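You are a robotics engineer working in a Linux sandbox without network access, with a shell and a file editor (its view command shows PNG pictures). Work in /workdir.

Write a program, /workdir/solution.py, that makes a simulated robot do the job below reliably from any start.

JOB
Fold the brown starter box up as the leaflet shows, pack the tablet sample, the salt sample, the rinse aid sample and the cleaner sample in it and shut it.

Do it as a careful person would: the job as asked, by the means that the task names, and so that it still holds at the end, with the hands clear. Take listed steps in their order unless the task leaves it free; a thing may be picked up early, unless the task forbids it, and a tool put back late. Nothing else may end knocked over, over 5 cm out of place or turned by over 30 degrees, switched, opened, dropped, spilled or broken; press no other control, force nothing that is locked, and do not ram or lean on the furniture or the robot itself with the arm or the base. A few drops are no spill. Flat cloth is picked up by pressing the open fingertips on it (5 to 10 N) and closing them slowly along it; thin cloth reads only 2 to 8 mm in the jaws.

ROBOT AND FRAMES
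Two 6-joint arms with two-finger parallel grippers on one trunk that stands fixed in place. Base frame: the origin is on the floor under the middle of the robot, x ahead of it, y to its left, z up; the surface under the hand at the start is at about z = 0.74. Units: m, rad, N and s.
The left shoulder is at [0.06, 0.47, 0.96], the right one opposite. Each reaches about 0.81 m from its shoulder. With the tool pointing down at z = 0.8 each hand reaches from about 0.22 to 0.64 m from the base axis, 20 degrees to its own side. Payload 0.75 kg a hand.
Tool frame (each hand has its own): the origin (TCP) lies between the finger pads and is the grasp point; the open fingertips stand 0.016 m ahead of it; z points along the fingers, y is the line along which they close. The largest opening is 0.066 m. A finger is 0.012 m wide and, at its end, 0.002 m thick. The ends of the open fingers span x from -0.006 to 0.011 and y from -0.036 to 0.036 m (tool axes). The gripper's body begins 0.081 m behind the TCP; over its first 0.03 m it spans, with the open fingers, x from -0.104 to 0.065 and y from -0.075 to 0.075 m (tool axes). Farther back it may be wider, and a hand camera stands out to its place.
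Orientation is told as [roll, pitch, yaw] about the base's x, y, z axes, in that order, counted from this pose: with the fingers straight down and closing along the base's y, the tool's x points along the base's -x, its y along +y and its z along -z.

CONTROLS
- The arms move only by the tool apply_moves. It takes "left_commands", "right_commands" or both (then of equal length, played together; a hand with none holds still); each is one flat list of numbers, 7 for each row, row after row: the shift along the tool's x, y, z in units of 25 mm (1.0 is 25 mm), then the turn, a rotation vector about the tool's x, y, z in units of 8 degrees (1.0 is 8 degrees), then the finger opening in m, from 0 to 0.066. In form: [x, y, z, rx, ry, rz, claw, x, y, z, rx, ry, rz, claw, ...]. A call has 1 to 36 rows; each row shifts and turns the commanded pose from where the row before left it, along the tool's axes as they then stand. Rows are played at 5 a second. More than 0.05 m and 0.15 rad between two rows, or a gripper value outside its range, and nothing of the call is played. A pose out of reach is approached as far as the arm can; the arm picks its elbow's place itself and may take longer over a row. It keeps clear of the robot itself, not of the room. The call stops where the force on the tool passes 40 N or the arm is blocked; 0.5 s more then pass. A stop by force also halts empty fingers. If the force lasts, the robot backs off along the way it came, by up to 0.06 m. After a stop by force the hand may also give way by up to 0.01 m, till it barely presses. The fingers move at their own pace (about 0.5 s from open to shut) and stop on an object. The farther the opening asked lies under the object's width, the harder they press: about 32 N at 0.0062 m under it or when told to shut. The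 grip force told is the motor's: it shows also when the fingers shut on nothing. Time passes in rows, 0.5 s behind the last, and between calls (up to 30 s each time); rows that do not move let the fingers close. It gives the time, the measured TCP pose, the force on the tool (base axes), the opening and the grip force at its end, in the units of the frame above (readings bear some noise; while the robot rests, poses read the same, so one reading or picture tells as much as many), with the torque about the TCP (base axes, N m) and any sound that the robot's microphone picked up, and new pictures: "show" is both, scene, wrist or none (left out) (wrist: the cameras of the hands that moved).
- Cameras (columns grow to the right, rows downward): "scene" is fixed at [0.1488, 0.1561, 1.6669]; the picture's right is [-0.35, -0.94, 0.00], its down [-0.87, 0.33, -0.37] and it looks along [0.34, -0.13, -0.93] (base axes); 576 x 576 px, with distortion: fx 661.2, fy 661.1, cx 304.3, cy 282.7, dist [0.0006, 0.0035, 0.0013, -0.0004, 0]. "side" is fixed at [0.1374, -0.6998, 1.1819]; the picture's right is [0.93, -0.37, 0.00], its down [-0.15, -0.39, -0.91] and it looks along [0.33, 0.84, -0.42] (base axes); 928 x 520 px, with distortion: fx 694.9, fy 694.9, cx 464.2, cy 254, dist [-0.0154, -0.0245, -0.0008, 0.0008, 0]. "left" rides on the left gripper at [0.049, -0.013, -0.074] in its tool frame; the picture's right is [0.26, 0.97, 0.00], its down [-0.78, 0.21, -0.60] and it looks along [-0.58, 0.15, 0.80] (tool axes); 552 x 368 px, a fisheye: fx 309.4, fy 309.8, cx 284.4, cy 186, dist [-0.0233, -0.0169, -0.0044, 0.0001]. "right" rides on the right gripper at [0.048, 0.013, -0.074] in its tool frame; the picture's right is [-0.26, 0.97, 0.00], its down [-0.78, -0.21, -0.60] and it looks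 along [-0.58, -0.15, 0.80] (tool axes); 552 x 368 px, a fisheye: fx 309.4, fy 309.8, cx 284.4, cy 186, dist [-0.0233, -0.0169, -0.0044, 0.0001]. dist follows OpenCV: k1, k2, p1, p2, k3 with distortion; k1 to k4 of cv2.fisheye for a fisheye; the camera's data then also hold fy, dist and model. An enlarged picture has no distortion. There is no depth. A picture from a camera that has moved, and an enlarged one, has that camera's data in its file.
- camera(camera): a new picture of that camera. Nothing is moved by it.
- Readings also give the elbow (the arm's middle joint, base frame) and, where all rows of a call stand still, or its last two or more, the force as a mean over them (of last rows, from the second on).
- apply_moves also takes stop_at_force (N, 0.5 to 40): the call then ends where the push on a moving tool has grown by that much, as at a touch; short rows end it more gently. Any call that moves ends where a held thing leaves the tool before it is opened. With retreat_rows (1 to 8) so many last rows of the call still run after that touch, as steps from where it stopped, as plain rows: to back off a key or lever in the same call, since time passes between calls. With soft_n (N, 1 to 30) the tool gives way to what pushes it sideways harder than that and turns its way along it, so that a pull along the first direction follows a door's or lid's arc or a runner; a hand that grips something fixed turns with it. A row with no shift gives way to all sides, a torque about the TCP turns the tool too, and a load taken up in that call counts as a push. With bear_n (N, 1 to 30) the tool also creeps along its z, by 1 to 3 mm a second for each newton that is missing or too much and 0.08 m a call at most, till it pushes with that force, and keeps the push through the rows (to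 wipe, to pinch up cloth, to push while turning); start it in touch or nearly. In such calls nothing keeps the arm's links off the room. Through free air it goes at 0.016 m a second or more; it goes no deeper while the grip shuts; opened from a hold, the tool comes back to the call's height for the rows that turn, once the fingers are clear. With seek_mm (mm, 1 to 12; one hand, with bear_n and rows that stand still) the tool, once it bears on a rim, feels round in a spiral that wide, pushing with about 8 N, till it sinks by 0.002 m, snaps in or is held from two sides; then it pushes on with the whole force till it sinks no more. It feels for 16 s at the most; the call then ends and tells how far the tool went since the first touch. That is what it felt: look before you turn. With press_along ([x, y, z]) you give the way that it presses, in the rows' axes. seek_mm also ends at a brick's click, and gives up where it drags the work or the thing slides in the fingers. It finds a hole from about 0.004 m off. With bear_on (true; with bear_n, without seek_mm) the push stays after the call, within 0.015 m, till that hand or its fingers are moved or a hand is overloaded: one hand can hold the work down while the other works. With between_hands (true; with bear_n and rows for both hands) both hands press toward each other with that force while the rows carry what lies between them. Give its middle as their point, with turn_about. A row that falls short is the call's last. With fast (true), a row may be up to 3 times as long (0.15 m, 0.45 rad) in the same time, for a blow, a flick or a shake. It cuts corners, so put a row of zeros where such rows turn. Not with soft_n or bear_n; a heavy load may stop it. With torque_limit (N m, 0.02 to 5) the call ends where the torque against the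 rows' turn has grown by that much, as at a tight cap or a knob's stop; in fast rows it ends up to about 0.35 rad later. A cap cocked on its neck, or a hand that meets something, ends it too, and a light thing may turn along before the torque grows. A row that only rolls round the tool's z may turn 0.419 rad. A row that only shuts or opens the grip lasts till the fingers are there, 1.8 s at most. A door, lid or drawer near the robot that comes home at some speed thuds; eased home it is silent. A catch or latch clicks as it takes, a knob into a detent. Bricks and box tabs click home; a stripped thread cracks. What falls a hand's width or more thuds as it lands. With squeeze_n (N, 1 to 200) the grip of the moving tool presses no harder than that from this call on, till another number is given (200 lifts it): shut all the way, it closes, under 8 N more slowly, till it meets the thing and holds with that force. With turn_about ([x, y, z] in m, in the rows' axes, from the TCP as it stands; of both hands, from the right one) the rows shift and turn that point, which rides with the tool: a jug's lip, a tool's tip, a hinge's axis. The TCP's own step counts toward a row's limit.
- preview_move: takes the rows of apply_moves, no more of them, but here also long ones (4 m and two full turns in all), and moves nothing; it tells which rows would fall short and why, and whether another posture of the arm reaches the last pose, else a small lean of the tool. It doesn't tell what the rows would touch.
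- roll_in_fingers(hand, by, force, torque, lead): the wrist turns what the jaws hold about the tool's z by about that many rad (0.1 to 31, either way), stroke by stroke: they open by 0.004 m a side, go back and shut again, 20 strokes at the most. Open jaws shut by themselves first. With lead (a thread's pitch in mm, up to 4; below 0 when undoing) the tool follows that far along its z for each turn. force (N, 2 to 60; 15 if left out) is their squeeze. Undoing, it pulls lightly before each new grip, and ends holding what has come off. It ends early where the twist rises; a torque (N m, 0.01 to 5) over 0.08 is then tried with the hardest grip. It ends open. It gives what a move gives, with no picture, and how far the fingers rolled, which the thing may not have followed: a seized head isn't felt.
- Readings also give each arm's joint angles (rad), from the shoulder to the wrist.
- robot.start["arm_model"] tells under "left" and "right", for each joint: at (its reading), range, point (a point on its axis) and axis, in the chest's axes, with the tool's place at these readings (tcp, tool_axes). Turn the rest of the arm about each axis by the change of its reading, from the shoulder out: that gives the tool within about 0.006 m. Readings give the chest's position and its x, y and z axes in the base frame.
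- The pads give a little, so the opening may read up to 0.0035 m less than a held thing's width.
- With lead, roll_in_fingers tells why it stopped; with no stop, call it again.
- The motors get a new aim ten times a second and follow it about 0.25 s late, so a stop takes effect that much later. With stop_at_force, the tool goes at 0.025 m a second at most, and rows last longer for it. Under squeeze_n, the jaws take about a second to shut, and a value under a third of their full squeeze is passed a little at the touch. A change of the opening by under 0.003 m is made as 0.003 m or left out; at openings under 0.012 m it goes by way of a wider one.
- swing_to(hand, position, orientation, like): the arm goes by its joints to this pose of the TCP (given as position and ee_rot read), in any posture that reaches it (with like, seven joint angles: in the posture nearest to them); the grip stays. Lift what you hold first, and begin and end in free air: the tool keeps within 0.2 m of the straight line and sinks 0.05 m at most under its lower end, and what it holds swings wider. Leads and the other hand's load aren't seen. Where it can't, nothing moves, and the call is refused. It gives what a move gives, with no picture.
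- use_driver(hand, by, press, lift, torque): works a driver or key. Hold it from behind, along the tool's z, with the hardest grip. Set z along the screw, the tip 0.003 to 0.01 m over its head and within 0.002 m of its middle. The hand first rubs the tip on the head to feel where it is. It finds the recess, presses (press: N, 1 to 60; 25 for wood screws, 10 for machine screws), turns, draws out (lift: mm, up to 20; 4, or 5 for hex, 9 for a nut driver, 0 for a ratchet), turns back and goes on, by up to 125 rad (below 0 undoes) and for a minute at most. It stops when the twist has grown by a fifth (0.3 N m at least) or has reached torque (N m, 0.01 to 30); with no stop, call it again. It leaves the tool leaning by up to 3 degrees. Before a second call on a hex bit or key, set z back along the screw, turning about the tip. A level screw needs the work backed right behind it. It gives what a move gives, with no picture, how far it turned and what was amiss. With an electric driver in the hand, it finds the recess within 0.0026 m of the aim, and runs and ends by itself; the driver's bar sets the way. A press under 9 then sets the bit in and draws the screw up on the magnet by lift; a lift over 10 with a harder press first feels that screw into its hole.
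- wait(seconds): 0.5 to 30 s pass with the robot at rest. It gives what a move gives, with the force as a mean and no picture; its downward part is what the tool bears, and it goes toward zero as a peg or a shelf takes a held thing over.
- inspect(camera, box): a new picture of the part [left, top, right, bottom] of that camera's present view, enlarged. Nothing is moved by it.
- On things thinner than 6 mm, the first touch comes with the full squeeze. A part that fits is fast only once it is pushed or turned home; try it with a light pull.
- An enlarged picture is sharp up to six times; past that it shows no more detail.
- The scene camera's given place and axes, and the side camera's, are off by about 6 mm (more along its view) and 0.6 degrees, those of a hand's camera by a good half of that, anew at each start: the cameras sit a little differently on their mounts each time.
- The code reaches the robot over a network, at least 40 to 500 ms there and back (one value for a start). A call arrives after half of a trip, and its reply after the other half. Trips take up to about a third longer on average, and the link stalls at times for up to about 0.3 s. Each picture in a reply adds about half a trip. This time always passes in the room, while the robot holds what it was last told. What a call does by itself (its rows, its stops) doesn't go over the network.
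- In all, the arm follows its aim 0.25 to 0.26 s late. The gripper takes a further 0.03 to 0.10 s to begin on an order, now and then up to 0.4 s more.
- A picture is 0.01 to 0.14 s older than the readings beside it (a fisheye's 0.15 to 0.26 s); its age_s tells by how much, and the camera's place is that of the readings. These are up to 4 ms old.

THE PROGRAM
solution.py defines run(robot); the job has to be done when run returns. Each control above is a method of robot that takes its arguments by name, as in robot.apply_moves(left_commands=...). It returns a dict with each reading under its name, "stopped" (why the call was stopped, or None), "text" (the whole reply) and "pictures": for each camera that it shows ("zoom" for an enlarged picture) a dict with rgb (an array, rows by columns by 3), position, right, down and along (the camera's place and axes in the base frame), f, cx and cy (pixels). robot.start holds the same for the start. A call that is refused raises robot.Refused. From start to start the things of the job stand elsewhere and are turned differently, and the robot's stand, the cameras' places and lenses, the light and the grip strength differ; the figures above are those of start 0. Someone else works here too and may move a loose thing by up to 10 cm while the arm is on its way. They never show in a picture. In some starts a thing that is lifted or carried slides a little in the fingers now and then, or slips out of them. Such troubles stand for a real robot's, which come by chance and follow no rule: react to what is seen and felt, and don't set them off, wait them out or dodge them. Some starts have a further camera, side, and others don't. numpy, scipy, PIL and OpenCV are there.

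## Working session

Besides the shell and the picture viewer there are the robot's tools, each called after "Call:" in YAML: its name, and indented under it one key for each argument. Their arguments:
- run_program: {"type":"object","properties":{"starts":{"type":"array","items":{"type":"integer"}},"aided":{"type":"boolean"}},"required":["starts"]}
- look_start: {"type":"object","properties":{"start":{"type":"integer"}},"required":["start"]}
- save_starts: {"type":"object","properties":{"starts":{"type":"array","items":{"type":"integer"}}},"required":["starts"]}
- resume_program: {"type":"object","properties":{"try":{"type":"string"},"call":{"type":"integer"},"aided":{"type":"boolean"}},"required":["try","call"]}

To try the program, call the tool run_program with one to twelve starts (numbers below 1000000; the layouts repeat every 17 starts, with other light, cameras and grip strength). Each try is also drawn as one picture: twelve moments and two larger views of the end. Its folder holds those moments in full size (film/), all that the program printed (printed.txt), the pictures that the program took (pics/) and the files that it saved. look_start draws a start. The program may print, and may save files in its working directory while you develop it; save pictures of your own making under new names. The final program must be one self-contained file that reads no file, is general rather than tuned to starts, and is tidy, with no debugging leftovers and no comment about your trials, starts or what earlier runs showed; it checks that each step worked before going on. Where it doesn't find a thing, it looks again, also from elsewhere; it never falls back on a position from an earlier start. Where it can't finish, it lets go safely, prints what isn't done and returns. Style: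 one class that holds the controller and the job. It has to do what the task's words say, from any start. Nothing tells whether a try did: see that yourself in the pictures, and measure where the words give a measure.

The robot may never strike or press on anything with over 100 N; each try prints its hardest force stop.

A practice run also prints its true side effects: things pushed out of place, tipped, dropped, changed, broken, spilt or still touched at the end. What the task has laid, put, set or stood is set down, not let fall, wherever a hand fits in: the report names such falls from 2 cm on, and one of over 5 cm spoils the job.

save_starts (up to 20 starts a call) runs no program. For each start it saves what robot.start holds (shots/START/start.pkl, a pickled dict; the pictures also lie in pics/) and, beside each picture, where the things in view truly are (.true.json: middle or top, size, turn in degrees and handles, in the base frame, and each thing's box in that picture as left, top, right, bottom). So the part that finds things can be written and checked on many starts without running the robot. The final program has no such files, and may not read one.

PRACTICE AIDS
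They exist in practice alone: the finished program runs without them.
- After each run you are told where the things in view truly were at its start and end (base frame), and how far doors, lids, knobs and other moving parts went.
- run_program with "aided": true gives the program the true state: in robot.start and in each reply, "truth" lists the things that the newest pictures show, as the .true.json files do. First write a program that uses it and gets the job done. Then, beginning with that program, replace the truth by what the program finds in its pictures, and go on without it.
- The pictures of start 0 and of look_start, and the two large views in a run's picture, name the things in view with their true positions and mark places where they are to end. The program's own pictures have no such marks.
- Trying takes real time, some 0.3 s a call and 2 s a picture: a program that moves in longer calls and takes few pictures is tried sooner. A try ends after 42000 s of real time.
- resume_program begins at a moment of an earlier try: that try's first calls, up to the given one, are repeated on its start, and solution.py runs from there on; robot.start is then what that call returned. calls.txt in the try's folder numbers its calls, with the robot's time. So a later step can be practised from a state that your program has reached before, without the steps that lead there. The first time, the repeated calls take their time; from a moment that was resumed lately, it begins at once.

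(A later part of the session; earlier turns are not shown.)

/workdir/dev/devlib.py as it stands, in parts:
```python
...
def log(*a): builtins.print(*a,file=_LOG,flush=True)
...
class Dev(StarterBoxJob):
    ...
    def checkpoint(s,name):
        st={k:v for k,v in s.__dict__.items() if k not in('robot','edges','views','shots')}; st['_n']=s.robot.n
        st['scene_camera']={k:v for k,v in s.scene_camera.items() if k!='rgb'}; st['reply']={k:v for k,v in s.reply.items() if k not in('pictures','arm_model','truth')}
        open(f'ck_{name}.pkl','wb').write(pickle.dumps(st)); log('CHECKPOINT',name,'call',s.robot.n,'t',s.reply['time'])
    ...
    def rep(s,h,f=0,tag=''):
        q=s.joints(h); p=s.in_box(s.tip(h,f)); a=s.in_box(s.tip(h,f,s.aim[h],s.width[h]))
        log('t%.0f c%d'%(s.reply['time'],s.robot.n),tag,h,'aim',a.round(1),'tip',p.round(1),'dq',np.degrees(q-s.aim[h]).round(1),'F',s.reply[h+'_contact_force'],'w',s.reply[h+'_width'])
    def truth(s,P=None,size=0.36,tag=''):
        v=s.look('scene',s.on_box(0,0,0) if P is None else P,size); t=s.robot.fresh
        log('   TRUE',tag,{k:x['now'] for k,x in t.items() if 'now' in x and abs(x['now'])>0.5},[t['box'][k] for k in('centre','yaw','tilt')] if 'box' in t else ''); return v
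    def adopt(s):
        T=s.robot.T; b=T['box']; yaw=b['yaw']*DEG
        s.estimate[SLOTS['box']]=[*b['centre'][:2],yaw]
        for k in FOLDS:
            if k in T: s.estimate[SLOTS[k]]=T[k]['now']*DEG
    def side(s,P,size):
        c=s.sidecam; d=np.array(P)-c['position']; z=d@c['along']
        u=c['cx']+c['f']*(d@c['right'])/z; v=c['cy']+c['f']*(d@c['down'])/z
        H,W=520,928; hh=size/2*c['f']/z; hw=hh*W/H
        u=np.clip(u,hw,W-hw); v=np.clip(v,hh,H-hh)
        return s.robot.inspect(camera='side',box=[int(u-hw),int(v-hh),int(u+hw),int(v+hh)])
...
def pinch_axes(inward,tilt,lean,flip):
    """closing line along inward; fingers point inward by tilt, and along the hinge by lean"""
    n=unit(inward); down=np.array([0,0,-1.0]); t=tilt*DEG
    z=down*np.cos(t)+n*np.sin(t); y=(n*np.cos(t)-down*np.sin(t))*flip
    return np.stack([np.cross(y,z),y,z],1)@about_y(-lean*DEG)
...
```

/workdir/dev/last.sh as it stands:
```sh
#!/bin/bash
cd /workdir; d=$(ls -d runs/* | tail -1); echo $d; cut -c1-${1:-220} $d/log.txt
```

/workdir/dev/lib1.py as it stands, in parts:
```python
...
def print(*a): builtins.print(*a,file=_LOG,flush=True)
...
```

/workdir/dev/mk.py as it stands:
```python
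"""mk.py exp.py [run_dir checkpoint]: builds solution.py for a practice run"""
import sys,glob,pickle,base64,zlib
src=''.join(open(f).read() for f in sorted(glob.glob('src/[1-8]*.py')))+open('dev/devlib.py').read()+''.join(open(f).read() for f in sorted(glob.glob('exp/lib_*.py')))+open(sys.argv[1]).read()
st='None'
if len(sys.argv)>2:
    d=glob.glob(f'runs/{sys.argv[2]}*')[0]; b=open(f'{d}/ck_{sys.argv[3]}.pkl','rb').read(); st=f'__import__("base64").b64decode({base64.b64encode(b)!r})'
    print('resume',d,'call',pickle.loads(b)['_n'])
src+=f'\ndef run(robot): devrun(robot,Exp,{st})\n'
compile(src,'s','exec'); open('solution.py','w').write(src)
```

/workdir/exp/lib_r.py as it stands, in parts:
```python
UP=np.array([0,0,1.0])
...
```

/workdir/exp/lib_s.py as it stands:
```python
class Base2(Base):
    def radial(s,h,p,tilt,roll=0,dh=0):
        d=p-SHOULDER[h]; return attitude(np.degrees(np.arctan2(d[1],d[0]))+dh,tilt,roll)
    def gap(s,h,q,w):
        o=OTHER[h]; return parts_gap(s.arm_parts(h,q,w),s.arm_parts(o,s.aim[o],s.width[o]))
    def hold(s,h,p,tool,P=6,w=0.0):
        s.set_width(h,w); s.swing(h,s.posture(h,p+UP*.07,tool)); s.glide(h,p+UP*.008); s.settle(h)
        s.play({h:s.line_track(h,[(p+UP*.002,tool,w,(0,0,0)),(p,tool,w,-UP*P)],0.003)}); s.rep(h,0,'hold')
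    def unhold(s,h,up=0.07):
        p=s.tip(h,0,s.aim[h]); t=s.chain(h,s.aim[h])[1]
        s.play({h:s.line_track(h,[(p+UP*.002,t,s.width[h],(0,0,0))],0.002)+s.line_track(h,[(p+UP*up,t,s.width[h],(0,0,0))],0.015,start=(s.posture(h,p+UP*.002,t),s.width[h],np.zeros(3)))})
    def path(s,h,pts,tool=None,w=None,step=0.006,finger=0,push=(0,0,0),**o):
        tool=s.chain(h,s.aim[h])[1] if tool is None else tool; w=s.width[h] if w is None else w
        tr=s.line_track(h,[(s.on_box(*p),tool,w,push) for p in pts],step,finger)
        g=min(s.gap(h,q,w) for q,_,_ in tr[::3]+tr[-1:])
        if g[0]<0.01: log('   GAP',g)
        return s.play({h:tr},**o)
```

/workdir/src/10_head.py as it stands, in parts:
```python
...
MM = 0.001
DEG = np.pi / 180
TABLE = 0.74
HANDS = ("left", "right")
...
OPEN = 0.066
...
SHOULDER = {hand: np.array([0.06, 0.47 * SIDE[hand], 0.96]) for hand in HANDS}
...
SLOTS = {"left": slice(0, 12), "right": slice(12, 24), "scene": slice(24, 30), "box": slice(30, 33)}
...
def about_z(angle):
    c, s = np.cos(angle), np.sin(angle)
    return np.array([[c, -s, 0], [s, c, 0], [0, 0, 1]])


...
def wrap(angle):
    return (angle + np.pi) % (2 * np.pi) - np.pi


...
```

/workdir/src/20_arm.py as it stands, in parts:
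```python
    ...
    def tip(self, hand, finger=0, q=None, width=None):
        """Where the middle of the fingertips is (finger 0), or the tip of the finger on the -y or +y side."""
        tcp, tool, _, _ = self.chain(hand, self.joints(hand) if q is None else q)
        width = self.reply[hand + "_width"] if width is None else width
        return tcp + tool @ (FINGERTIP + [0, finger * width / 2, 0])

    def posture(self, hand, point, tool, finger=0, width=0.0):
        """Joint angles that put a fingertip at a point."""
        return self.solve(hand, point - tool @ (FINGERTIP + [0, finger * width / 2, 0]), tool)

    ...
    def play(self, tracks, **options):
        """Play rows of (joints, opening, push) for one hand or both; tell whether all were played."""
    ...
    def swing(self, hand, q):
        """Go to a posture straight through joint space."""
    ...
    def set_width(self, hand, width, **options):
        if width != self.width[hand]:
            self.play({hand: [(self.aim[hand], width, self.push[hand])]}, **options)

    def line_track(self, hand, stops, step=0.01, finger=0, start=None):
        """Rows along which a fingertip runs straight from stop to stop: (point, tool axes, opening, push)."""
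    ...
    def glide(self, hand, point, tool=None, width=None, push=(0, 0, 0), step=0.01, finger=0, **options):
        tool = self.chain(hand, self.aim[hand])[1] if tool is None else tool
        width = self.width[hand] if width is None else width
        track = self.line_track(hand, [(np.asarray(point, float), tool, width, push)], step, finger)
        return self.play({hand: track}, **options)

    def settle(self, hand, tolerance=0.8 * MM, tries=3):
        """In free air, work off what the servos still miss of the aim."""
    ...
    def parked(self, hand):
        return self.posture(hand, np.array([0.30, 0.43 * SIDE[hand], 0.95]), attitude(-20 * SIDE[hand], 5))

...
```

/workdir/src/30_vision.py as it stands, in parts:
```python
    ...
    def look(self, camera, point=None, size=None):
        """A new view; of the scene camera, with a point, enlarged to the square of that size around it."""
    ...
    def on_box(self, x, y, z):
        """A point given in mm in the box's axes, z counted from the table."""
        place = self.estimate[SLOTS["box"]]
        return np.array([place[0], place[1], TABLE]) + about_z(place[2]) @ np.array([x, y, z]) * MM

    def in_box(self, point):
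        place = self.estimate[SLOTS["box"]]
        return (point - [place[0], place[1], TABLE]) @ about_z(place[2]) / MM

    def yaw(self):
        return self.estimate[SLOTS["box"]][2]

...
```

```bash
cd /workdir && cat >> exp/lib_s.py <<'EOF'
    def vec(s,*v): return about_z(s.yaw())@np.array(v,float)
    def drag(s,goal,spots,P=2.5):
        start=s.estimate[SLOTS['box']].copy(); goal=np.array(goal,float); goal[2]=start[2]+wrap(goal[2]-start[2]); tools={}
        for h,p in spots.items():
            tools[h]=s.radial(h,s.on_box(*p,3),15); s.hold(h,s.on_box(*p,3.5),tools[h],P)
        at=lambda pose,p: np.array([pose[0],pose[1],TABLE])+about_z(pose[2])@np.array([*p,3.5])*MM
        off={h:(s.tip(h)-at(start,p))*[1,1,0] for h,p in spots.items()}
        n=2+int(max(np.linalg.norm(at(goal,p)-at(start,p)) for p in spots.values())/0.004)
        s.play({h:[(s.posture(h,at(start+(goal-start)*a,p)+off[h],tools[h]),0.0,-UP*P) for a in np.linspace(0,1,n)[1:]] for h,p in spots.items()})
        for k in range(3):
            miss={h:(at(goal,p)+off[h]-s.tip(h))*[1,1,0] for h,p in spots.items()}; log('drag miss',{h:(m/MM).round(1) for h,m in miss.items()},[s.reply[h+'_contact_force'] for h in spots])
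            if max(np.linalg.norm(m) for m in miss.values())<0.003: break
            s.play({h:s.line_track(h,[(s.tip(h,0,s.aim[h])+miss[h],tools[h],0.0,-UP*P)],0.003) for h in spots})
        s.play({h:s.line_track(h,[(s.tip(h),tools[h],0.0,-UP*P)],0.004) for h in spots})
        for h in spots: s.unhold(h)
        s.estimate[SLOTS['box']]=goal
    def crack(s,h,H,n,L,lean=0,N=7.0,P=8.0,top=34,strokes=2):
        d=0.066-L-0.005
        flip=min((1,-1),key=lambda f:abs(s.posture(h,H,pinch_axes(n,-15,0,f))[5])); f=flip
        if pinch_axes(n,0,lean,flip)[:,2]@(H-SHOULDER[h])<pinch_axes(n,0,-lean,flip)[:,2]@(H-SHOULDER[h]): lean=-lean
        ax=lambda phi: pinch_axes(n,-phi,lean,flip)
        corner=max(abs(ax(0)[2]@np.array([4.8,0,.4])),0)*MM
        I=H+n*d+UP*(0.0015+corner)
        Q=lambda p,phi,w: s.posture(h,p,ax(phi),f,w)
        log('crack',h,np.degrees(Q(I,-3,OPEN)).round(0),np.degrees(Q(I,top,.05)).round(0),'corner',corner)
        W=lambda: s.reply[h+'_width']
        s.set_width(h,OPEN); s.swing(h,Q(I+UP*.07,-5,OPEN)); s.glide(h,I+UP*.009,ax(-5),finger=f); s.settle(h)
        w=L+d-0.001
        s.play({h:[(Q(I+UP*z,-5,OPEN),OPEN,-UP*p) for z,p in((.005,0),(.003,1),(.0025,2))]+[(Q(I+UP*.0025,-5,w+k),w,-UP*2) for k in(.002,0)]},squeeze_n=N)
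        floor=s.tip(h,-f)[2]; s.rep(h,-f,'floor')
        phi=-3.0
        s.play({h:[(Q(I,p,w),w,-UP*k) for p,k in((-4,3),(-3.4,6),(phi,P))]})
        for k in range(4):
            s.rep(h,f,'press%.1f'%phi); s.rep(h,-f,'outer')
            high=s.tip(h,-f)[2]-floor; slope=s.tip(h,f)[2]-s.tip(h,-f)[2]
            if high>0.0003: phi-=high/w/DEG+.2
            elif slope>0.0038: phi+=(slope-.003)/w/DEG
            else: break
            s.play({h:[(Q(I,phi,w),w,-UP*P)]})
        def go(p,w,cmd,rows):
            nonlocal phi
            w0=W(); s.play({h:[(Q(I,phi+(p-phi)*a,w0+(w-w0)*a),cmd,-UP*P) for a in np.linspace(0,1,rows+1)[1:]]}); phi=p
            s.rep(h,f,'phi%d cmd%.0f g%.0f'%(p,cmd*1e3,s.reply[h+'_grip_force']))
        for stroke in range(strokes):
            w=W(); go(phi,w-.002,w-.008,2)
            while s.reply[h+'_grip_force']<N*.5 and W()>d+.012: go(phi,W()-.004,W()-.008,2)
            for p in np.linspace(phi,top,4)[1:]: go(p,W()-.003,max(W()-.012,d+.003),5)
            s.truth(H,0.25)
            w=min(W()+.016,OPEN); go(phi-10,w,w,4); go(0,OPEN,OPEN,7)
        s.play({h:[(Q(I+UP*z,0,OPEN),OPEN,-UP*p) for z,p in((0,P/2),(.001,0),(.003,0))]})
        s.truth(H,0.25)
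        return ax,f
    def sweep(s,h,H,n,L,ax,f,top,dwell,r=None):
        r=r or L-.012
        arc=lambda a:H+(-n*np.cos(a*DEG)+UP*np.sin(a*DEG))*r
        Z=(0,0,0); t=ax(0)
        pts=[H-n*(L*.85)+UP*.006,H-n*(L*.45)+UP*(r*.65),arc(90)]+[arc(a) for a in np.arange(100,top+1,10)]
        s.play({h:s.line_track(h,[(p,t,OPEN,Z) for p in pts],0.005,-f)}); s.rep(h,-f,'top')
        for k in range(2):
            miss=(arc(top)-s.tip(h,-f))*[1,1,0]; miss=n*(miss@n)
            if np.linalg.norm(miss)>.002: s.glide(h,s.tip(h,-f,s.aim[h],OPEN)+miss,finger=-f,step=.004); s.rep(h,-f,'more')
        s.truth(H,.25); s.robot.wait(seconds=dwell); s.truth(H,.25)
        s.play({h:s.line_track(h,[(p,t,OPEN,Z) for p in (arc(min(top,130)),arc(90),arc(45),arc(45)+UP*.05)],0.008,-f)})
        s.truth(H,.25)
EOF
cat > exp/e9.py <<'EOF'
class Exp(Base2):
    def main(s):
        s.truth(); s.adopt()
        s.drag((0.355,0.0,np.pi),{'left':(0,-30),'right':(0,170)})
        for h in HANDS: s.swing(h,s.parked(h))
        s.truth(); s.adopt(); s.checkpoint('dragged')
        p=s.on_box(20,190,3); s.hold('right',p,s.radial('right',p,15),4)
        H=s.on_box(-91.5,-40,1.5); n=s.vec(1,0,0)
        ax,f=s.crack('left',H,n,.045,lean=12)
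        s.sweep('left',H,n,.045,ax,f,130,30)
        s.swing('left',s.parked('left')); s.truth(); s.checkpoint('far')
EOF
python3 dev/mk.py exp/e9.py 017 over
```

```text
resume runs/017_start3 call 160
```

Call:
resume_program:
  try: "017_start3"
  call: 160
  aided: true

```text
start 3: the program ran to its end; ended at 363 s after 62 calls; force stops 0; side effects: starter box lid is still touched; picture: runs/018_start3/film.png
truly, at the start (base frame, m): brown starter box middle [0.395, -0.025, 0.741], turned 179.0 degrees; tablet sample middle [0.606, -0.083, 0.749], turned 175.0 degrees; brown starter box inside top [0.395, -0.026, 0.743], turned 179.0 degrees; salt sample middle [0.604, 0.042, 0.749], turned -166.0 degrees; rinse aid sample middle [0.677, -0.167, 0.749], turned -104.0 degrees; cleaner sample middle [0.595, -0.258, 0.749], turned 136.0 degrees; brown starter box front wall middle [0.396, 0.07, 0.741], turned to -0.0 degrees (shut 90.0, open 0.0); brown starter box wall top middle [0.396, 0.096, 0.741], turned to -0.0 degrees (shut 90.0, open 0.0); brown starter box right front ear middle [0.282, 0.074, 0.741], turned to -0.0 degrees (shut 90.0, open 0.0); brown starter box lid middle [0.392, -0.208, 0.741], turned to -0.0 degrees (shut 90.0, open 0.0); brown starter box inner wall middle [0.397, 0.121, 0.741], turned to 0.0 degrees (shut 90.0, open 0.0); brown starter box right side middle [0.28, -0.023, 0.741], turned to 0.0 degrees (shut 90.0, open 0.0); brown starter box lid flap middle [0.391, -0.292, 0.741], turned to 0.0 degrees (shut 90.0, open 0.0); brown starter box right lid wing middle [0.288, -0.209, 0.741], turned to 0.0 degrees (shut 90.0, open 0.0); brown starter box back wall middle [0.393, -0.119, 0.741], turned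 to -0.0 degrees (shut 90.0, open 0.0); brass hose adapter middle [0.358, 0.212, 0.759], turned -90.0 degrees
truly, at the end (base frame, m): brown starter box middle [0.365, -0.002, 0.742], turned -178.0 degrees; tablet sample middle [0.606, -0.083, 0.749], turned 175.0 degrees; brown starter box inside top [0.365, -0.004, 0.743], turned -178.0 degrees; salt sample middle [0.604, 0.042, 0.749], turned -166.0 degrees; rinse aid sample middle [0.677, -0.167, 0.749], turned -104.0 degrees; cleaner sample middle [0.595, -0.258, 0.749], turned 136.0 degrees; brown starter box lid middle [0.37, -0.186, 0.741], turned to 0.0 degrees (shut 90.0, open 0.0); brown starter box right lid wing middle [0.267, -0.191, 0.741], turned to 0.1 degrees (shut 90.0, open 0.0); brown starter box lid flap middle [0.373, -0.27, 0.741], turned to 0.0 degrees (shut 90.0, open 0.0); brown starter box back wall middle [0.368, -0.097, 0.741], turned to -0.0 degrees (shut 90.0, open 0.0); brown starter box right back ear middle [0.269, -0.098, 0.764], turned to -13.1 degrees (shut 90.0, open 0.0); brown starter box left lid wing middle [0.474, -0.185, 0.742], turned to 0.0 degrees (shut 90.0, open 0.0); brown starter box left back ear middle [0.482, -0.093, 0.742], turned to 0.0 degrees (shut 90.0, open 0.0); brown starter box right side middle [0.272, -0.005, 0.764], turned to 86.8 degrees (shut 90.0, open 0.0); brown starter box left side middle [0.479, 0.001, 0.742], turned to 0.0 degrees (shut 90.0, open 0.0); green flow restrictor middle [0.353, 0.33, 0.746], turned -90.0 degrees
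truly, parts that move: brown starter box front wall turns from 90 (shut) to 0 (open) degrees: -0 at the start, -0 to 0.2 on the way, 0.1 at the end; brown starter box wall top turns from 90 (shut) to 0 (open) degrees: -0 at the start, -0 to -0 on the way, -0 at the end; brown starter box right front ear turns from 90 (shut) to 0 (open) degrees: -0 at the start, -27.6 to -0 on the way, -13.1 at the end; brown starter box lid turns from 90 (shut) to 0 (open) degrees: -0 at the start, -0 to -0 on the way, 0 at the end; brown starter box inner wall turns from 90 (shut) to 0 (open) degrees: 0 at the start, 0 to 0 on the way, -0 at the end; brown starter box right side turns from 90 (shut) to 0 (open) degrees: 0 at the start, 0 to 145.9 on the way, 86.8 at the end; brown starter box lid flap turns from 90 (shut) to 0 (open) degrees: 0 at the start, 0 to 0 on the way, 0 at the end; brown starter box right lid wing turns from 90 (shut) to 0 (open) degrees: 0 at the start, 0 to 0.1 on the way, 0.1 at the end
```

```bash
cd /workdir && dev/last.sh 170
```

```text
runs/018_start3
   TRUE  {} [[0.401, -0.026, 0.742], -179.0, 0]
t254 c167 hold left aim [ -0.  -30.    3.5] tip [  0.7 -30.6   2.8] dq [-0.   0.   0.1 -0.   0.1  0. ] F [0.8, -2.0, 7.4] w 0.0
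t262 c173 hold right aim [ -0.  170.    3.5] tip [  1.3 170.9   3.2] dq [ 0.  -0.1  0.3 -0.1 -0.1  0.1] F [-4.1, -3.0, 11.6] w 0.0
drag miss {'left': array([-3.3, -0.9,  0. ]), 'right': array([-4.1,  2.2, -0. ])} [[8.8, -10.5, -2.2], [8.4, 5.5, -3.0]]
drag miss {'left': array([-1.3, -2.1,  0. ]), 'right': array([-0.7,  0.7, -0. ])} [[8.2, -10.6, -1.3], [8.8, 6.3, -3.5]]
   TRUE  {} [[0.365, -0.004, 0.742], -179.0, 0]
CHECKPOINT dragged call 181 t 274.5
t280 c185 hold right aim [ 20. 190.   3.] tip [ 19.3 190.5   3.1] dq [-0.2  0.  -0.1  0.3  0.2 -0.3] F [-5.5, -4.5, 16.7] w 0.0
crack left [-43.  61.  48. -12.  65.  50.] [-54.  45.  85.  48.  27.  -1.] corner 0.001389235156218767
t290 c192 floor left aim [-135.3  -40.     1.7] tip [-138.8  -42.    -0.3] dq [ 0.3  0.5 -0.6  0.4  0.1  0.4] F [19.1, -16.5, -2.3] w 0.0603
t292 c193 press-3.0 left aim [-75.5 -40.    4.4] tip [-79.3 -44.1   2.4] dq [ 0.2  0.5 -0.8  1.2  0.7 -0. ] F [12.4, -10.9, 10.5] w 0.0598
t292 c193 outer left aim [-135.4  -40.     1.2] tip [-139.   -43.8   -0.2] dq [ 0.2  0.5 -0.8  1.2  0.7 -0. ] F [12.4, -10.9, 10.5] w 0.0598
t297 c194 phi-3 cmd52 g7 left aim [-78.5 -40.    4.2] tip [-79.8 -44.3   2.4] dq [ 0.2  0.4 -0.7  1.3  0.4 -0.2] F [14.8, -14.3, 8.4] w 0.0589
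t299 c195 phi9 cmd47 g0 left aim [-79.9 -40.    5.1] tip [-79.8 -44.3   2.5] dq [ 0.5  0.5 -0.6  0.1  0.9 -0.4] F [10.6, -8.1, 8.9] w 0.0536
t301 c196 phi21 cmd42 g0 left aim [-79.7 -40.    6.1] tip [-80.6 -44.2   3. ] dq [ 0.4  0.4 -0.3 -1.   0.9  0.1] F [5.6, -7.0, 11.3] w 0.04
t303 c197 phi34 cmd28 g0 left aim [-79.2 -40.    6.9] tip [-81.7 -44.2   3.1] dq [ 0.7  0.5 -0.7 -3.1  0.7  1.1] F [6.9, -6.9, 8.5] w 0.0288
   TRUE  {'rear+': -13.1} [[0.366, -0.003, 0.741], -179.0, 0]
t304 c199 phi24 cmd45 g0 left aim [-75.5 -40.    4.4] tip [-79.8 -44.6   2.9] dq [ 0.7  0.3 -0.5 -0.8  0.8  0.5] F [-7.2, 11.4, 21.8] w 0.0439
t306 c200 phi0 cmd66 g0 left aim [-75.5 -40.    4.4] tip [-78.9 -45.1   2.2] dq [ 0.4  0.5 -0.7  0.8  0.8 -0.4] F [-10.0, 10.8, 20.4] w 0.066
t307 c201 phi0 cmd58 g2 left aim [-78.5 -40.    4.4] tip [-79.1 -45.1   2.2] dq [ 0.3  0.4 -0.5  0.7  1.  -0.3] F [4.9, -4.2, 12.0] w 0.0603
t308 c202 phi0 cmd52 g1 left aim [-77.5 -40.    4.4] tip [-81.6 -44.7   2.2] dq [ 0.4  0.6 -0.9  0.8  0.8 -0.1] F [6.1, -4.6, 10.4] w 0.0529
t309 c203 phi0 cmd45 g0 left aim [-77.5 -40.    4.4] tip [-82.4 -44.5   2.3] dq [ 0.5  0.6 -0.9  0.8  0.6 -0.1] F [13.3, -11.1, 8.8] w 0.0462
t310 c204 phi0 cmd38 g0 left aim [-77.5 -40.    4.4] tip [-82.8 -44.5   2.4] dq [ 0.4  0.4 -0.6  0.8  0.3  0.1] F [14.1, -11.5, 10.0] w 0.0386
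t311 c205 phi0 cmd31 g0 left aim [-77.5 -40.    4.4] tip [-83.4 -44.6   2.2] dq [ 0.4  0.5 -0.7  0.9  0.3 -0. ] F [11.8, -8.9, 9.2] w 0.0306
t312 c206 phi0 cmd23 g0 left aim [-77.5 -40.    4.4] tip [-83.7 -44.7   2.2] dq [ 0.5  0.4 -0.5  0.9  0.1  0.2] F [14.4, -11.1, 7.5] w 0.0228
t314 c207 phi11 cmd19 g0 left aim [-75.9 -40.    4.5] tip [-83.5 -45.    2.7] dq [ 1.   0.6 -1.  -0.5  0.8  0.5] F [14.4, -11.5, 6.3] w 0.0189
t315 c208 phi22 cmd19 g0 left aim [-74.1 -40.    3.8] tip [-82.7 -45.3   3.2] dq [ 1.1  0.4 -0.8 -0.9  0.5  0.1] F [10.9, -10.2, 8.8] w 0.0186
t317 c209 phi34 cmd19 g0 left aim [-74.1 -40.    3.4] tip [-82.3 -45.3   3.4] dq [ 1.1  0.2 -0.8 -2.   0.4  0.5] F [8.7, -9.4, 8.0] w 0.0184
   TRUE  {'rear+': -13.1} [[0.365, -0.003, 0.741], -178.0, 0]
t318 c211 phi24 cmd34 g0 left aim [-75.5 -40.    4.4] tip [-80.1 -46.    2.9] dq [ 0.7  0.4 -0.7 -1.   1.4  0.8] F [-10.2, 15.7, 23.6] w 0.0334
t320 c212 phi0 cmd66 g0 left aim [-75.5 -40.    4.4] tip [-79.3 -46.    2. ] dq [ 0.5  0.8 -1.2  0.8  1.4 -0.3] F [-11.8, 12.7, 22.8] w 0.066
   TRUE  {'rear+': -13.1} [[0.365, -0.002, 0.742], -178.0, 0]
t326 c215 top left aim [-70.3 -40.   26.8] tip [-71.1 -39.7  23.5] dq [ 0.   0.8 -1.   0.2  0.7  0. ] F [12.6, -13.0, -6.0] w 0.066
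   TRUE  {'rear+': -13.1} [[0.365, -0.002, 0.742], -178.0, 0]
   TRUE  {'rear+': -13.1} [[0.365, -0.002, 0.742], -178.0, 0]
   TRUE  {'rear+': -13.1} [[0.365, -0.002, 0.742], -178.0, 0]
   TRUE  {'rear+': -13.1, 'side+': 86.8} [[0.365, -0.002, 0.742], -178.0, 0]
CHECKPOINT far call 222 t 363.1
```

```bash
cd /workdir && cat > exp/e10.py <<'EOF'
class Exp(Base2):
    def main(s):
        h='left'; H=s.on_box(-91.5,-40,1.5); n=s.vec(1,0,0); L=.045; lean=12; N=7; P=8
        d=0.066-L-0.005
        flip=min((1,-1),key=lambda f:abs(s.posture(h,H,pinch_axes(n,-15,0,f))[5])); f=flip
        if pinch_axes(n,0,lean,flip)[:,2]@(H-SHOULDER[h])<pinch_axes(n,0,-lean,flip)[:,2]@(H-SHOULDER[h]): lean=-lean
        log('lean',lean,'flip',flip)
        ax=lambda phi: pinch_axes(n,-phi,lean,flip)
        I=H+n*d+UP*.003
        Q=lambda p,phi,w: s.posture(h,p,ax(phi),f,w)
        def see(tag): s.rep(h,f,tag+' g%.0f'%s.reply[h+'_grip_force']); s.rep(h,-f,'   outer'); s.side(s.on_box(-108,-40,8),.06)
        s.set_width(h,OPEN); s.swing(h,Q(I+UP*.07,-7,OPEN)); s.glide(h,I+UP*.012,ax(-7),finger=f); s.settle(h); see('air')
        s.play({h:[(Q(I+UP*z,-7,OPEN),OPEN,-UP*p) for z,p in((.008,0),(.006,1),(.005,3),(.004,5))]},squeeze_n=N); see('floor')
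        s.play({h:[(Q(I+UP*z,p,OPEN),OPEN,-UP*k) for z,p,k in((.002,-5,6),(0,-4,P))]}); see('press-4')
        s.play({h:[(Q(I,-4,.059),.052,-UP*P)]*3}); see('squeeze'); s.look(h)
        for p in (-1,2,5,9):
            s.play({h:[(Q(I,p,s.reply[h+'_width']),.048,-UP*P)]*2}); see('phi%d'%p); s.truth(H,.2)
EOF
python3 dev/mk.py exp/e10.py 018 dragged
```

```text
resume runs/018_start3 call 181
```

Call:
resume_program:
  try: "018_start3"
  call: 181
  aided: true

```text
start 3: the program ran to its end; ended at 291 s after 25 calls; force stops 0; side effects: starter box is still touched; picture: runs/019_start3/film.png
truly, at the start (base frame, m): brown starter box middle [0.395, -0.025, 0.741], turned 179.0 degrees; tablet sample middle [0.606, -0.083, 0.749], turned 175.0 degrees; brown starter box inside top [0.395, -0.026, 0.743], turned 179.0 degrees; salt sample middle [0.604, 0.042, 0.749], turned -166.0 degrees; rinse aid sample middle [0.677, -0.167, 0.749], turned -104.0 degrees; cleaner sample middle [0.595, -0.258, 0.749], turned 136.0 degrees; brown starter box front wall middle [0.396, 0.07, 0.741], turned to -0.0 degrees (shut 90.0, open 0.0); brown starter box wall top middle [0.396, 0.096, 0.741], turned to -0.0 degrees (shut 90.0, open 0.0); brown starter box right front ear middle [0.282, 0.074, 0.741], turned to -0.0 degrees (shut 90.0, open 0.0); brown starter box lid middle [0.392, -0.208, 0.741], turned to -0.0 degrees (shut 90.0, open 0.0); brown starter box inner wall middle [0.397, 0.121, 0.741], turned to 0.0 degrees (shut 90.0, open 0.0); brown starter box right side middle [0.28, -0.023, 0.741], turned to 0.0 degrees (shut 90.0, open 0.0); brown starter box lid flap middle [0.391, -0.292, 0.741], turned to 0.0 degrees (shut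 90.0, open 0.0); brown starter box right lid wing middle [0.288, -0.209, 0.741], turned to 0.0 degrees (shut 90.0, open 0.0); brown starter box back wall middle [0.393, -0.119, 0.741], turned to -0.0 degrees (shut 90.0, open 0.0); brass hose adapter middle [0.358, 0.212, 0.759], turned -90.0 degrees
truly, at the end (base frame, m): brown starter box middle [0.36, -0.002, 0.742], turned -178.0 degrees; tablet sample middle [0.606, -0.083, 0.749], turned 175.0 degrees; brown starter box inside top [0.36, -0.003, 0.743], turned -178.0 degrees; salt sample middle [0.604, 0.042, 0.749], turned -166.0 degrees; rinse aid sample middle [0.677, -0.167, 0.749], turned -104.0 degrees; cleaner sample middle [0.595, -0.258, 0.749], turned 136.0 degrees; brown starter box left side middle [0.474, 0.003, 0.742], turned to 0.7 degrees (shut 90.0, open 0.0); brown starter box left front ear middle [0.47, 0.1, 0.742], turned to 0.0 degrees (shut 90.0, open 0.0); brown starter box front wall middle [0.356, 0.092, 0.742], turned to 0.1 degrees (shut 90.0, open 0.0); brown starter box wall top middle [0.355, 0.118, 0.742], turned to -0.0 degrees (shut 90.0, open 0.0); brown starter box left back ear middle [0.478, -0.091, 0.742], turned to 0.0 degrees (shut 90.0, open 0.0); brown starter box inner wall middle [0.354, 0.144, 0.742], turned to -0.0 degrees (shut 90.0, open 0.0); brown starter box back wall middle [0.364, -0.096, 0.742], turned to 0.0 degrees (shut 90.0, open 0.0); blue coil middle [0.446, 0.229, 0.755], turned -83.0 degrees; brass hose adapter middle [0.358, 0.212, 0.759], turned -90.0 degrees; brown starter box right side middle [0.267, -0.006, 0.764], turned to 86.8 degrees (shut 90.0, open 0.0)
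truly, parts that move: brown starter box front wall turns from 90 (shut) to 0 (open) degrees: -0 at the start, -0 to 0.1 on the way, 0.1 at the end; brown starter box wall top turns from 90 (shut) to 0 (open) degrees: -0 at the start, -0 to -0 on the way, -0 at the end; brown starter box right front ear turns from 90 (shut) to 0 (open) degrees: -0 at the start, -13.1 to -0 on the way, -13.1 at the end; brown starter box lid turns from 90 (shut) to 0 (open) degrees: -0 at the start, -0 to -0 on the way, 0 at the end; brown starter box inner wall turns from 90 (shut) to 0 (open) degrees: 0 at the start, 0 to 0 on the way, -0 at the end; brown starter box right side turns from 90 (shut) to 0 (open) degrees: 0 at the start, 0 to 87 on the way, 86.8 at the end; brown starter box lid flap turns from 90 (shut) to 0 (open) degrees: 0 at the start, 0 to 0 on the way, 0 at the end; brown starter box right lid wing turns from 90 (shut) to 0 (open) degrees: 0 at the start, 0 to 0 on the way, 0 at the end
```

```bash
cd /workdir && dev/last.sh 170; cat dev/mont.py; d=$(ls -d runs/* | tail -1); ls $d/pics/*.png; python3 -c "
from PIL import Image; import glob
for f in sorted(glob.glob('$d/pics/*.png')): print(Image.open(f).size,end='')"
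```

```text
runs/019_start3
lean 12 flip -1
t282 c186 air g0 left aim [-75.5 -40.   16.5] tip [-75.6 -39.8  16.6] dq [ 0.   0.2 -0.5 -0.1  0.3  0.3] F [-3.5, 2.2, -4.8] w 0.066
t282 c186    outer left aim [-141.   -40.     8.5] tip [-141.1  -39.4    8.5] dq [ 0.   0.2 -0.5 -0.1  0.3  0.3] F [-3.5, 2.2, -4.8] w 0.066
t284 c188 floor g0 left aim [-75.5 -40.    8.5] tip [-76.4 -40.5   7.1] dq [-0.2  0.2 -0.4  0.8  0.1  0. ] F [-12.5, 11.9, 14.9] w 0.0651
t284 c188    outer left aim [-141.   -40.     0.5] tip [-141.1  -40.    -0.2] dq [-0.2  0.2 -0.4  0.8  0.1  0. ] F [-12.5, 11.9, 14.9] w 0.0651
t285 c190 press-4 g0 left aim [-75.5 -40.    4.5] tip [-75.8 -41.2   3.4] dq [-0.4  0.6 -1.3  1.5  1.2  0.1] F [10.9, -10.8, 11.2] w 0.0655
t285 c190    outer left aim [-141.3  -40.    -0.1] tip [-141.2  -40.    -0.5] dq [-0.4  0.6 -1.3  1.5  1.2  0.1] F [10.9, -10.8, 11.2] w 0.0655
t286 c192 squeeze g3 left aim [-79.  -40.    4.3] tip [-83.8 -44.3   2.5] dq [ 0.2  0.3 -0.6  1.5  0.2 -0.2] F [4.1, -2.0, 7.4] w 0.0534
t286 c192    outer left aim [-130.9  -40.     0.6] tip [-137.1  -44.2   -0.3] dq [ 0.2  0.3 -0.6  1.5  0.2 -0.2] F [4.1, -2.0, 7.4] w 0.0534
t287 c195 phi-1 g5 left aim [-78.2 -40.    4.5] tip [-84.9 -45.4   2.3] dq [ 0.7  0.5 -0.6  0.8  0.1 -0.3] F [14.8, -13.7, 9.2] w 0.0504
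t287 c195    outer left aim [-126.2  -40.     3.6] tip [-135.3  -45.9    1.9] dq [ 0.7  0.5 -0.6  0.8  0.1 -0.3] F [14.8, -13.7, 9.2] w 0.0504
   TRUE  {'side-': 2.9, 'side+': 86.8} [[0.362, -0.002, 0.742], -178.0, 0]
t288 c198 phi2 g3 left aim [-76.7 -40.    4.5] tip [-84.4 -46.5   2.4] dq [ 0.8  0.6 -0.9  0.9  0.5 -0.5] F [15.3, -11.4, 9.7] w 0.0499
t288 c198    outer left aim [-124.7  -40.     6.2] tip [-134.2  -47.2    4.5] dq [ 0.8  0.6 -0.9  0.9  0.5 -0.5] F [15.3, -11.4, 9.7] w 0.0499
   TRUE  {'side-': 5.3, 'side+': 86.8} [[0.361, -0.002, 0.741], -178.0, 0]
t290 c201 phi5 g0 left aim [-76.4 -40.    4.6] tip [-83.3 -46.9   2.7] dq [ 0.9  0.6 -0.9  0.4  0.9 -0.1] F [13.1, -10.8, 8.7] w 0.0483
t290 c201    outer left aim [-124.3  -40.     8.8] tip [-131.4  -47.4    6.7] dq [ 0.9  0.6 -0.9  0.4  0.9 -0.1] F [13.1, -10.8, 8.7] w 0.0483
   TRUE  {'side-': 0.7, 'side+': 86.8} [[0.36, -0.002, 0.742], -178.0, 0]
t291 c204 phi9 g0 left aim [-75.6 -40.    4.5] tip [-83.1 -46.8   2.6] dq [ 0.9  0.4 -0.5  0.2  0.4 -0.1] F [11.7, -8.8, 9.5] w 0.0481
t291 c204    outer left aim [-123.1  -40.    12. ] tip [-130.6  -47.5   10. ] dq [ 0.9  0.4 -0.5  0.2  0.4 -0.1] F [11.7, -8.8, 9.5] w 0.0481
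   TRUE  {'side-': 0.7, 'side+': 86.8} [[0.36, -0.002, 0.742], -178.0, 0]
import sys, cv2, numpy as np
def mont(files,out,cols,scale=1.0,label=True):
    ims=[]
    for f in files:
        im=cv2.imread(f)
        if im is None: continue
        im=cv2.resize(im,None,fx=scale,fy=scale,interpolation=cv2.INTER_AREA if scale<1 else cv2.INTER_CUBIC)
        if label: cv2.putText(im,f[-28:],(3,14),0,0.45,(0,255,255),1)
        ims.append(im)
    h=max(i.shape[0] for i in ims); w=max(i.shape[1] for i in ims)
    rows=(len(ims)+cols-1)//cols
    M=np.zeros((rows*h,cols*w,3),np.uint8)
    for k,i in enumerate(ims):
        M[k//cols*h:k//cols*h+i.shape[0],k%cols*w:k%cols*w+i.shape[1]]=i
    cv2.imwrite(out,M)
if __name__=='__main__':
    mont(sys.argv[4:],sys.argv[1],int(sys.argv[2]),float(sys.argv[3]))
runs/019_start3/pics/219_zoom.png
runs/019_start3/pics/225_zoom.png
runs/019_start3/pics/227_zoom.png
runs/019_start3/pics/229_zoom.png
runs/019_start3/pics/231_zoom.png
runs/019_start3/pics/232_left.png
runs/019_start3/pics/234_zoom.png
runs/019_start3/pics/235_zoom.png
runs/019_start3/pics/237_zoom.png
runs/019_start3/pics/238_zoom.png
runs/019_start3/pics/241_zoom.png
runs/019_start3/pics/242_zoom.png
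runs/019_start3/pics/244_zoom.png
runs/019_start3/pics/245_zoom.png
(576, 576)(928, 518)(928, 518)(928, 518)(928, 518)(552, 368)(928, 518)(576, 576)(928, 518)(576, 576)(928, 518)(576, 576)(928, 518)(576, 576)
```

```bash
cd /workdir && p=runs/019_start3/pics; python3 dev/mont.py view/a.png 2 0.55 $p/227_zoom.png $p/231_zoom.png $p/237_zoom.png $p/241_zoom.png
```

```text
(no output)
```

View /workdir/view/a.png

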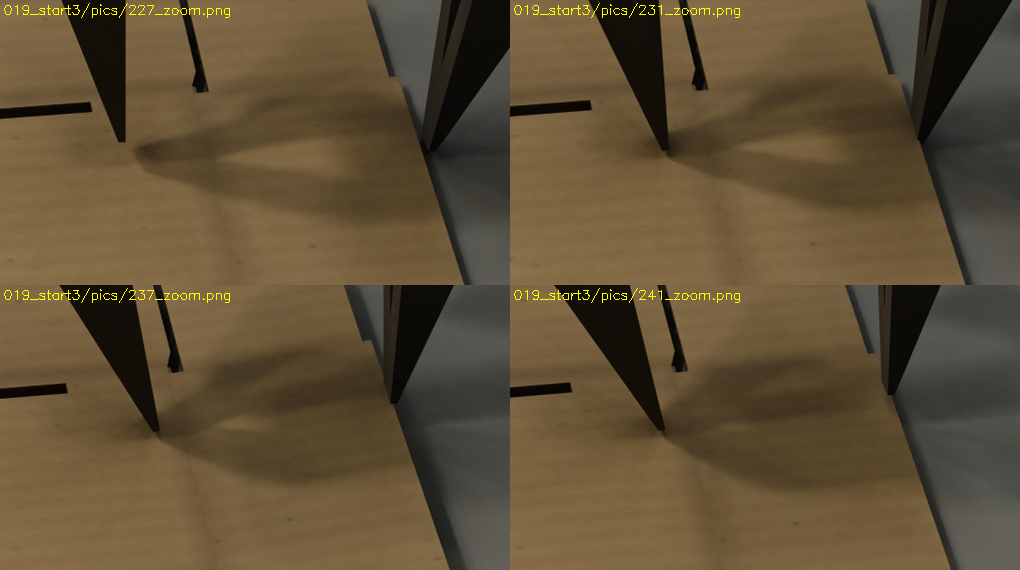

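```bash
cd /workdir && cat > exp/e10.py <<'EOF'
class Exp(Base2):
    def trial(s,h,name,Hb,nb,L,lean,N,P,top,rows=6,slack=.005):
        H=s.on_box(*Hb,1.5); n=s.vec(*nb,0); d=0.066-L-slack
        flip=min((1,-1),key=lambda f:abs(s.posture(h,H,pinch_axes(n,-15,0,f))[5])); f=flip
        sg=1 if pinch_axes(n,0,10,flip)[:,2]@(H-SHOULDER[h])>pinch_axes(n,0,-10,flip)[:,2]@(H-SHOULDER[h]) else -1
        ax=lambda phi: pinch_axes(n,-phi,lean*sg,flip)
        I=H+n*d+UP*(.0015+abs(ax(0)[2]@np.array([4.8,0,.4]))*MM)
        Q=lambda p,phi,w: s.posture(h,p,ax(phi),f,w)
        if np.linalg.norm(s.tip(h)-I)>.08: s.set_width(h,OPEN); s.swing(h,Q(I+UP*.07,-5,OPEN))
        s.glide(h,I+UP*.010,ax(-5),OPEN,finger=f); s.settle(h); w=L+d
        s.play({h:[(Q(I+UP*z,p,OPEN),OPEN,-UP*k) for z,p,k in((.006,-5,0),(.003,-5,1),(.0015,-4.5,3),(0,-4,P*.7),(0,-4,P))]},squeeze_n=N)
        s.play({h:[(Q(I,-4,max(w,OPEN-.002*k)),w-.008,-UP*P) for k in range(1,6)]}); a=(s.in_box(s.tip(h,f)).round(1),s.in_box(s.tip(h,-f)).round(1),s.reply[h+'_width'],s.reply[h+'_grip_force'])
        w=s.reply[h+'_width']
        s.play({h:[(Q(I,p,w),w-.010,-UP*P) for p in np.linspace(-4,top,rows+1)[1:]]})
        s.look('scene',H,.3); T=s.robot.T
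        log(name,'lean',lean,'N',N,'P',P,'|',*a,'|',s.in_box(s.tip(h,f)).round(1),s.reply[h+'_width'],s.reply[h+'_grip_force'],'F%.0f'%np.linalg.norm(s.reply[h+'_contact_force']),'=>',T[name]['now'] if name in s.robot.fresh else '?')
        s.play({h:[(Q(I+UP*z,p,OPEN),OPEN,-UP*k) for z,p,k in((0,top,P*.6),(0,top*.7,P*.4),(0,top*.4,2),(.002,0,0),(.006,0,0),(.012,0,0))]})
        s.look('scene',s.on_box(0,0,0),.3); s.adopt()
    def main(s):
        for lean,N,P in((12,7,8),(12,4,8),(12,2.5,8),(12,4,12),(12,7,12),(3,4,10),(3,2.5,10),(3,7,10),(20,4,10),(20,2.5,10)):
            s.trial('left','side-',(-91.5,-40),(1,0),.045,lean,N,P,9)
EOF
python3 dev/mk.py exp/e10.py 018 dragged
```

```text
resume runs/018_start3 call 181
```

Call:
resume_program:
  try: "018_start3"
  call: 181
  aided: true

```text
start 3: the program ran to its end; ended at 376 s after 93 calls; force stops 0; side effects: none; picture: runs/020_start3/film.png
truly, at the start (base frame, m): brown starter box middle [0.395, -0.025, 0.741], turned 179.0 degrees; tablet sample middle [0.606, -0.083, 0.749], turned 175.0 degrees; brown starter box inside top [0.395, -0.026, 0.743], turned 179.0 degrees; salt sample middle [0.604, 0.042, 0.749], turned -166.0 degrees; rinse aid sample middle [0.677, -0.167, 0.749], turned -104.0 degrees; cleaner sample middle [0.595, -0.258, 0.749], turned 136.0 degrees; brown starter box front wall middle [0.396, 0.07, 0.741], turned to -0.0 degrees (shut 90.0, open 0.0); brown starter box wall top middle [0.396, 0.096, 0.741], turned to -0.0 degrees (shut 90.0, open 0.0); brown starter box right front ear middle [0.282, 0.074, 0.741], turned to -0.0 degrees (shut 90.0, open 0.0); brown starter box lid middle [0.392, -0.208, 0.741], turned to -0.0 degrees (shut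 90.0, open 0.0); brown starter box inner wall middle [0.397, 0.121, 0.741], turned to 0.0 degrees (shut 90.0, open 0.0); brown starter box right side middle [0.28, -0.023, 0.741], turned to 0.0 degrees (shut 90.0, open 0.0); brown starter box lid flap middle [0.391, -0.292, 0.741], turned to 0.0 degrees (shut 90.0, open 0.0); brown starter box right lid wing middle [0.288, -0.209, 0.741], turned to 0.0 degrees (shut 90.0, open 0.0); brown starter box back wall middle [0.393, -0.119, 0.741], turned to -0.0 degrees (shut 90.0, open 0.0); brass hose adapter middle [0.358, 0.212, 0.759], turned -90.0 degrees
truly, at the end (base frame, m): brown starter box middle [0.318, -0.025, 0.742], turned -167.0 degrees; tablet sample middle [0.606, -0.083, 0.749], turned 175.0 degrees; brown starter box inside top [0.318, -0.027, 0.743], turned -167.0 degrees; salt sample middle [0.604, 0.042, 0.749], turned -166.0 degrees; rinse aid sample middle [0.677, -0.167, 0.749], turned -104.0 degrees; cleaner sample middle [0.595, -0.258, 0.749], turned 136.0 degrees; brown starter box left side middle [0.429, 0.0, 0.742], turned to 0.0 degrees (shut 90.0, open 0.0); brown starter box left front ear middle [0.408, 0.094, 0.742], turned to 0.0 degrees (shut 90.0, open 0.0); brown starter box front wall middle [0.297, 0.067, 0.742], turned to 0.0 degrees (shut 90.0, open 0.0); brown starter box wall top middle [0.291, 0.092, 0.742], turned to -0.0 degrees (shut 90.0, open 0.0); brown starter box left back ear middle [0.45, -0.092, 0.742], turned to 0.0 degrees (shut 90.0, open 0.0); brown starter box inner wall middle [0.286, 0.117, 0.742], turned to -0.0 degrees (shut 90.0, open 0.0); brass hose adapter middle [0.358, 0.212, 0.759], turned -90.0 degrees; brown starter box back wall middle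 [0.339, -0.117, 0.741], turned to -0.0 degrees (shut 90.0, open 0.0); blue coil middle [0.446, 0.229, 0.755], turned -83.0 degrees; brown starter box right side middle [0.227, -0.046, 0.764], turned to 86.4 degrees (shut 90.0, open 0.0)
truly, parts that move: brown starter box front wall turns from 90 (shut) to 0 (open) degrees: -0 at the start, -0 to 0.1 on the way, 0 at the end; brown starter box wall top turns from 90 (shut) to 0 (open) degrees: -0 at the start, -0 to -0 on the way, -0 at the end; brown starter box right front ear turns from 90 (shut) to 0 (open) degrees: -0 at the start, -0 to -0 on the way, -0 at the end; brown starter box lid turns from 90 (shut) to 0 (open) degrees: -0 at the start, -0 to -0 on the way, -0 at the end; brown starter box inner wall turns from 90 (shut) to 0 (open) degrees: 0 at the start, 0 to 0 on the way, -0 at the end; brown starter box right side turns from 90 (shut) to 0 (open) degrees: 0 at the start, 0 to 86.9 on the way, 86.4 at the end; brown starter box lid flap turns from 90 (shut) to 0 (open) degrees: 0 at the start, 0 to 0 on the way, 0 at the end; brown starter box right lid wing turns from 90 (shut) to 0 (open) degrees: 0 at the start, 0 to 0 on the way, 0 at the end
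```

```bash
cd /workdir && dev/last.sh 170
```

```text
runs/020_start3
side- lean 12 N 7 P 8 | [-84.8 -45.    2.6] [-138.9  -44.7   -0.2] 0.0541 1.6 | [-84.8 -46.2   2.7] 0.0513 6.8 F17 => 12.9
side- lean 12 N 4 P 8 | [-84.4 -44.3   2.4] [-138.6  -44.    -0.4] 0.0543 0.1 | [-86.2 -46.9   2.7] 0.0426 0.2 F17 => 0.7
side- lean 12 N 2.5 P 8 | [-83.6 -44.    2.5] [-140.6  -43.1   -0.3] 0.057 1.4 | [-84.6 -46.3   2.5] 0.0467 0.0 F15 => 0.4
side- lean 12 N 4 P 12 | [-83.5 -45.6   2.2] [-140.2  -45.1   -0.4] 0.0568 9.6 | [-84.1 -46.3   2.8] 0.0465 0.0 F18 => 0.1
side- lean 12 N 7 P 12 | [-82.3 -43.4   2.3] [-141.1  -42.3   -0.4] 0.0589 6.3 | [-82.1 -44.8   2.8] 0.0492 0.0 F18 => 0.0
side- lean 3 N 4 P 10 | [-86.6 -42.5   1.5] [-138.8  -42.1   -1.3] 0.0522 3.6 | [-85.  -45.2   1.9] 0.049 4.8 F22 => 11.2
side- lean 3 N 2.5 P 10 | [-83.4 -43.    1.4] [-140.3  -42.2   -1.3] 0.057 1.0 | [-84.3 -44.5   1.7] 0.0469 0.1 F19 => 1.2
side- lean 3 N 7 P 10 | [-87.9 -43.8   1.7] [-142.5  -43.1   -1.2] 0.0547 1.6 | [-89.4 -45.4   1.8] 0.0444 0.1 F14 => -0.0
side- lean 20 N 4 P 10 | [-79.  -43.6   3.3] [-140.4  -42.1    0.6] 0.0614 3.2 | [-79.1 -43.7   3.6] 0.0531 0.2 F16 => 0.7
side- lean 20 N 2.5 P 10 | [-78.1 -42.3   3.1] [-141.   -40.3    0.5] 0.063 1.7 | [-81.3 -42.2   3.6] 0.0524 0.1 F16 => 0.0
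```

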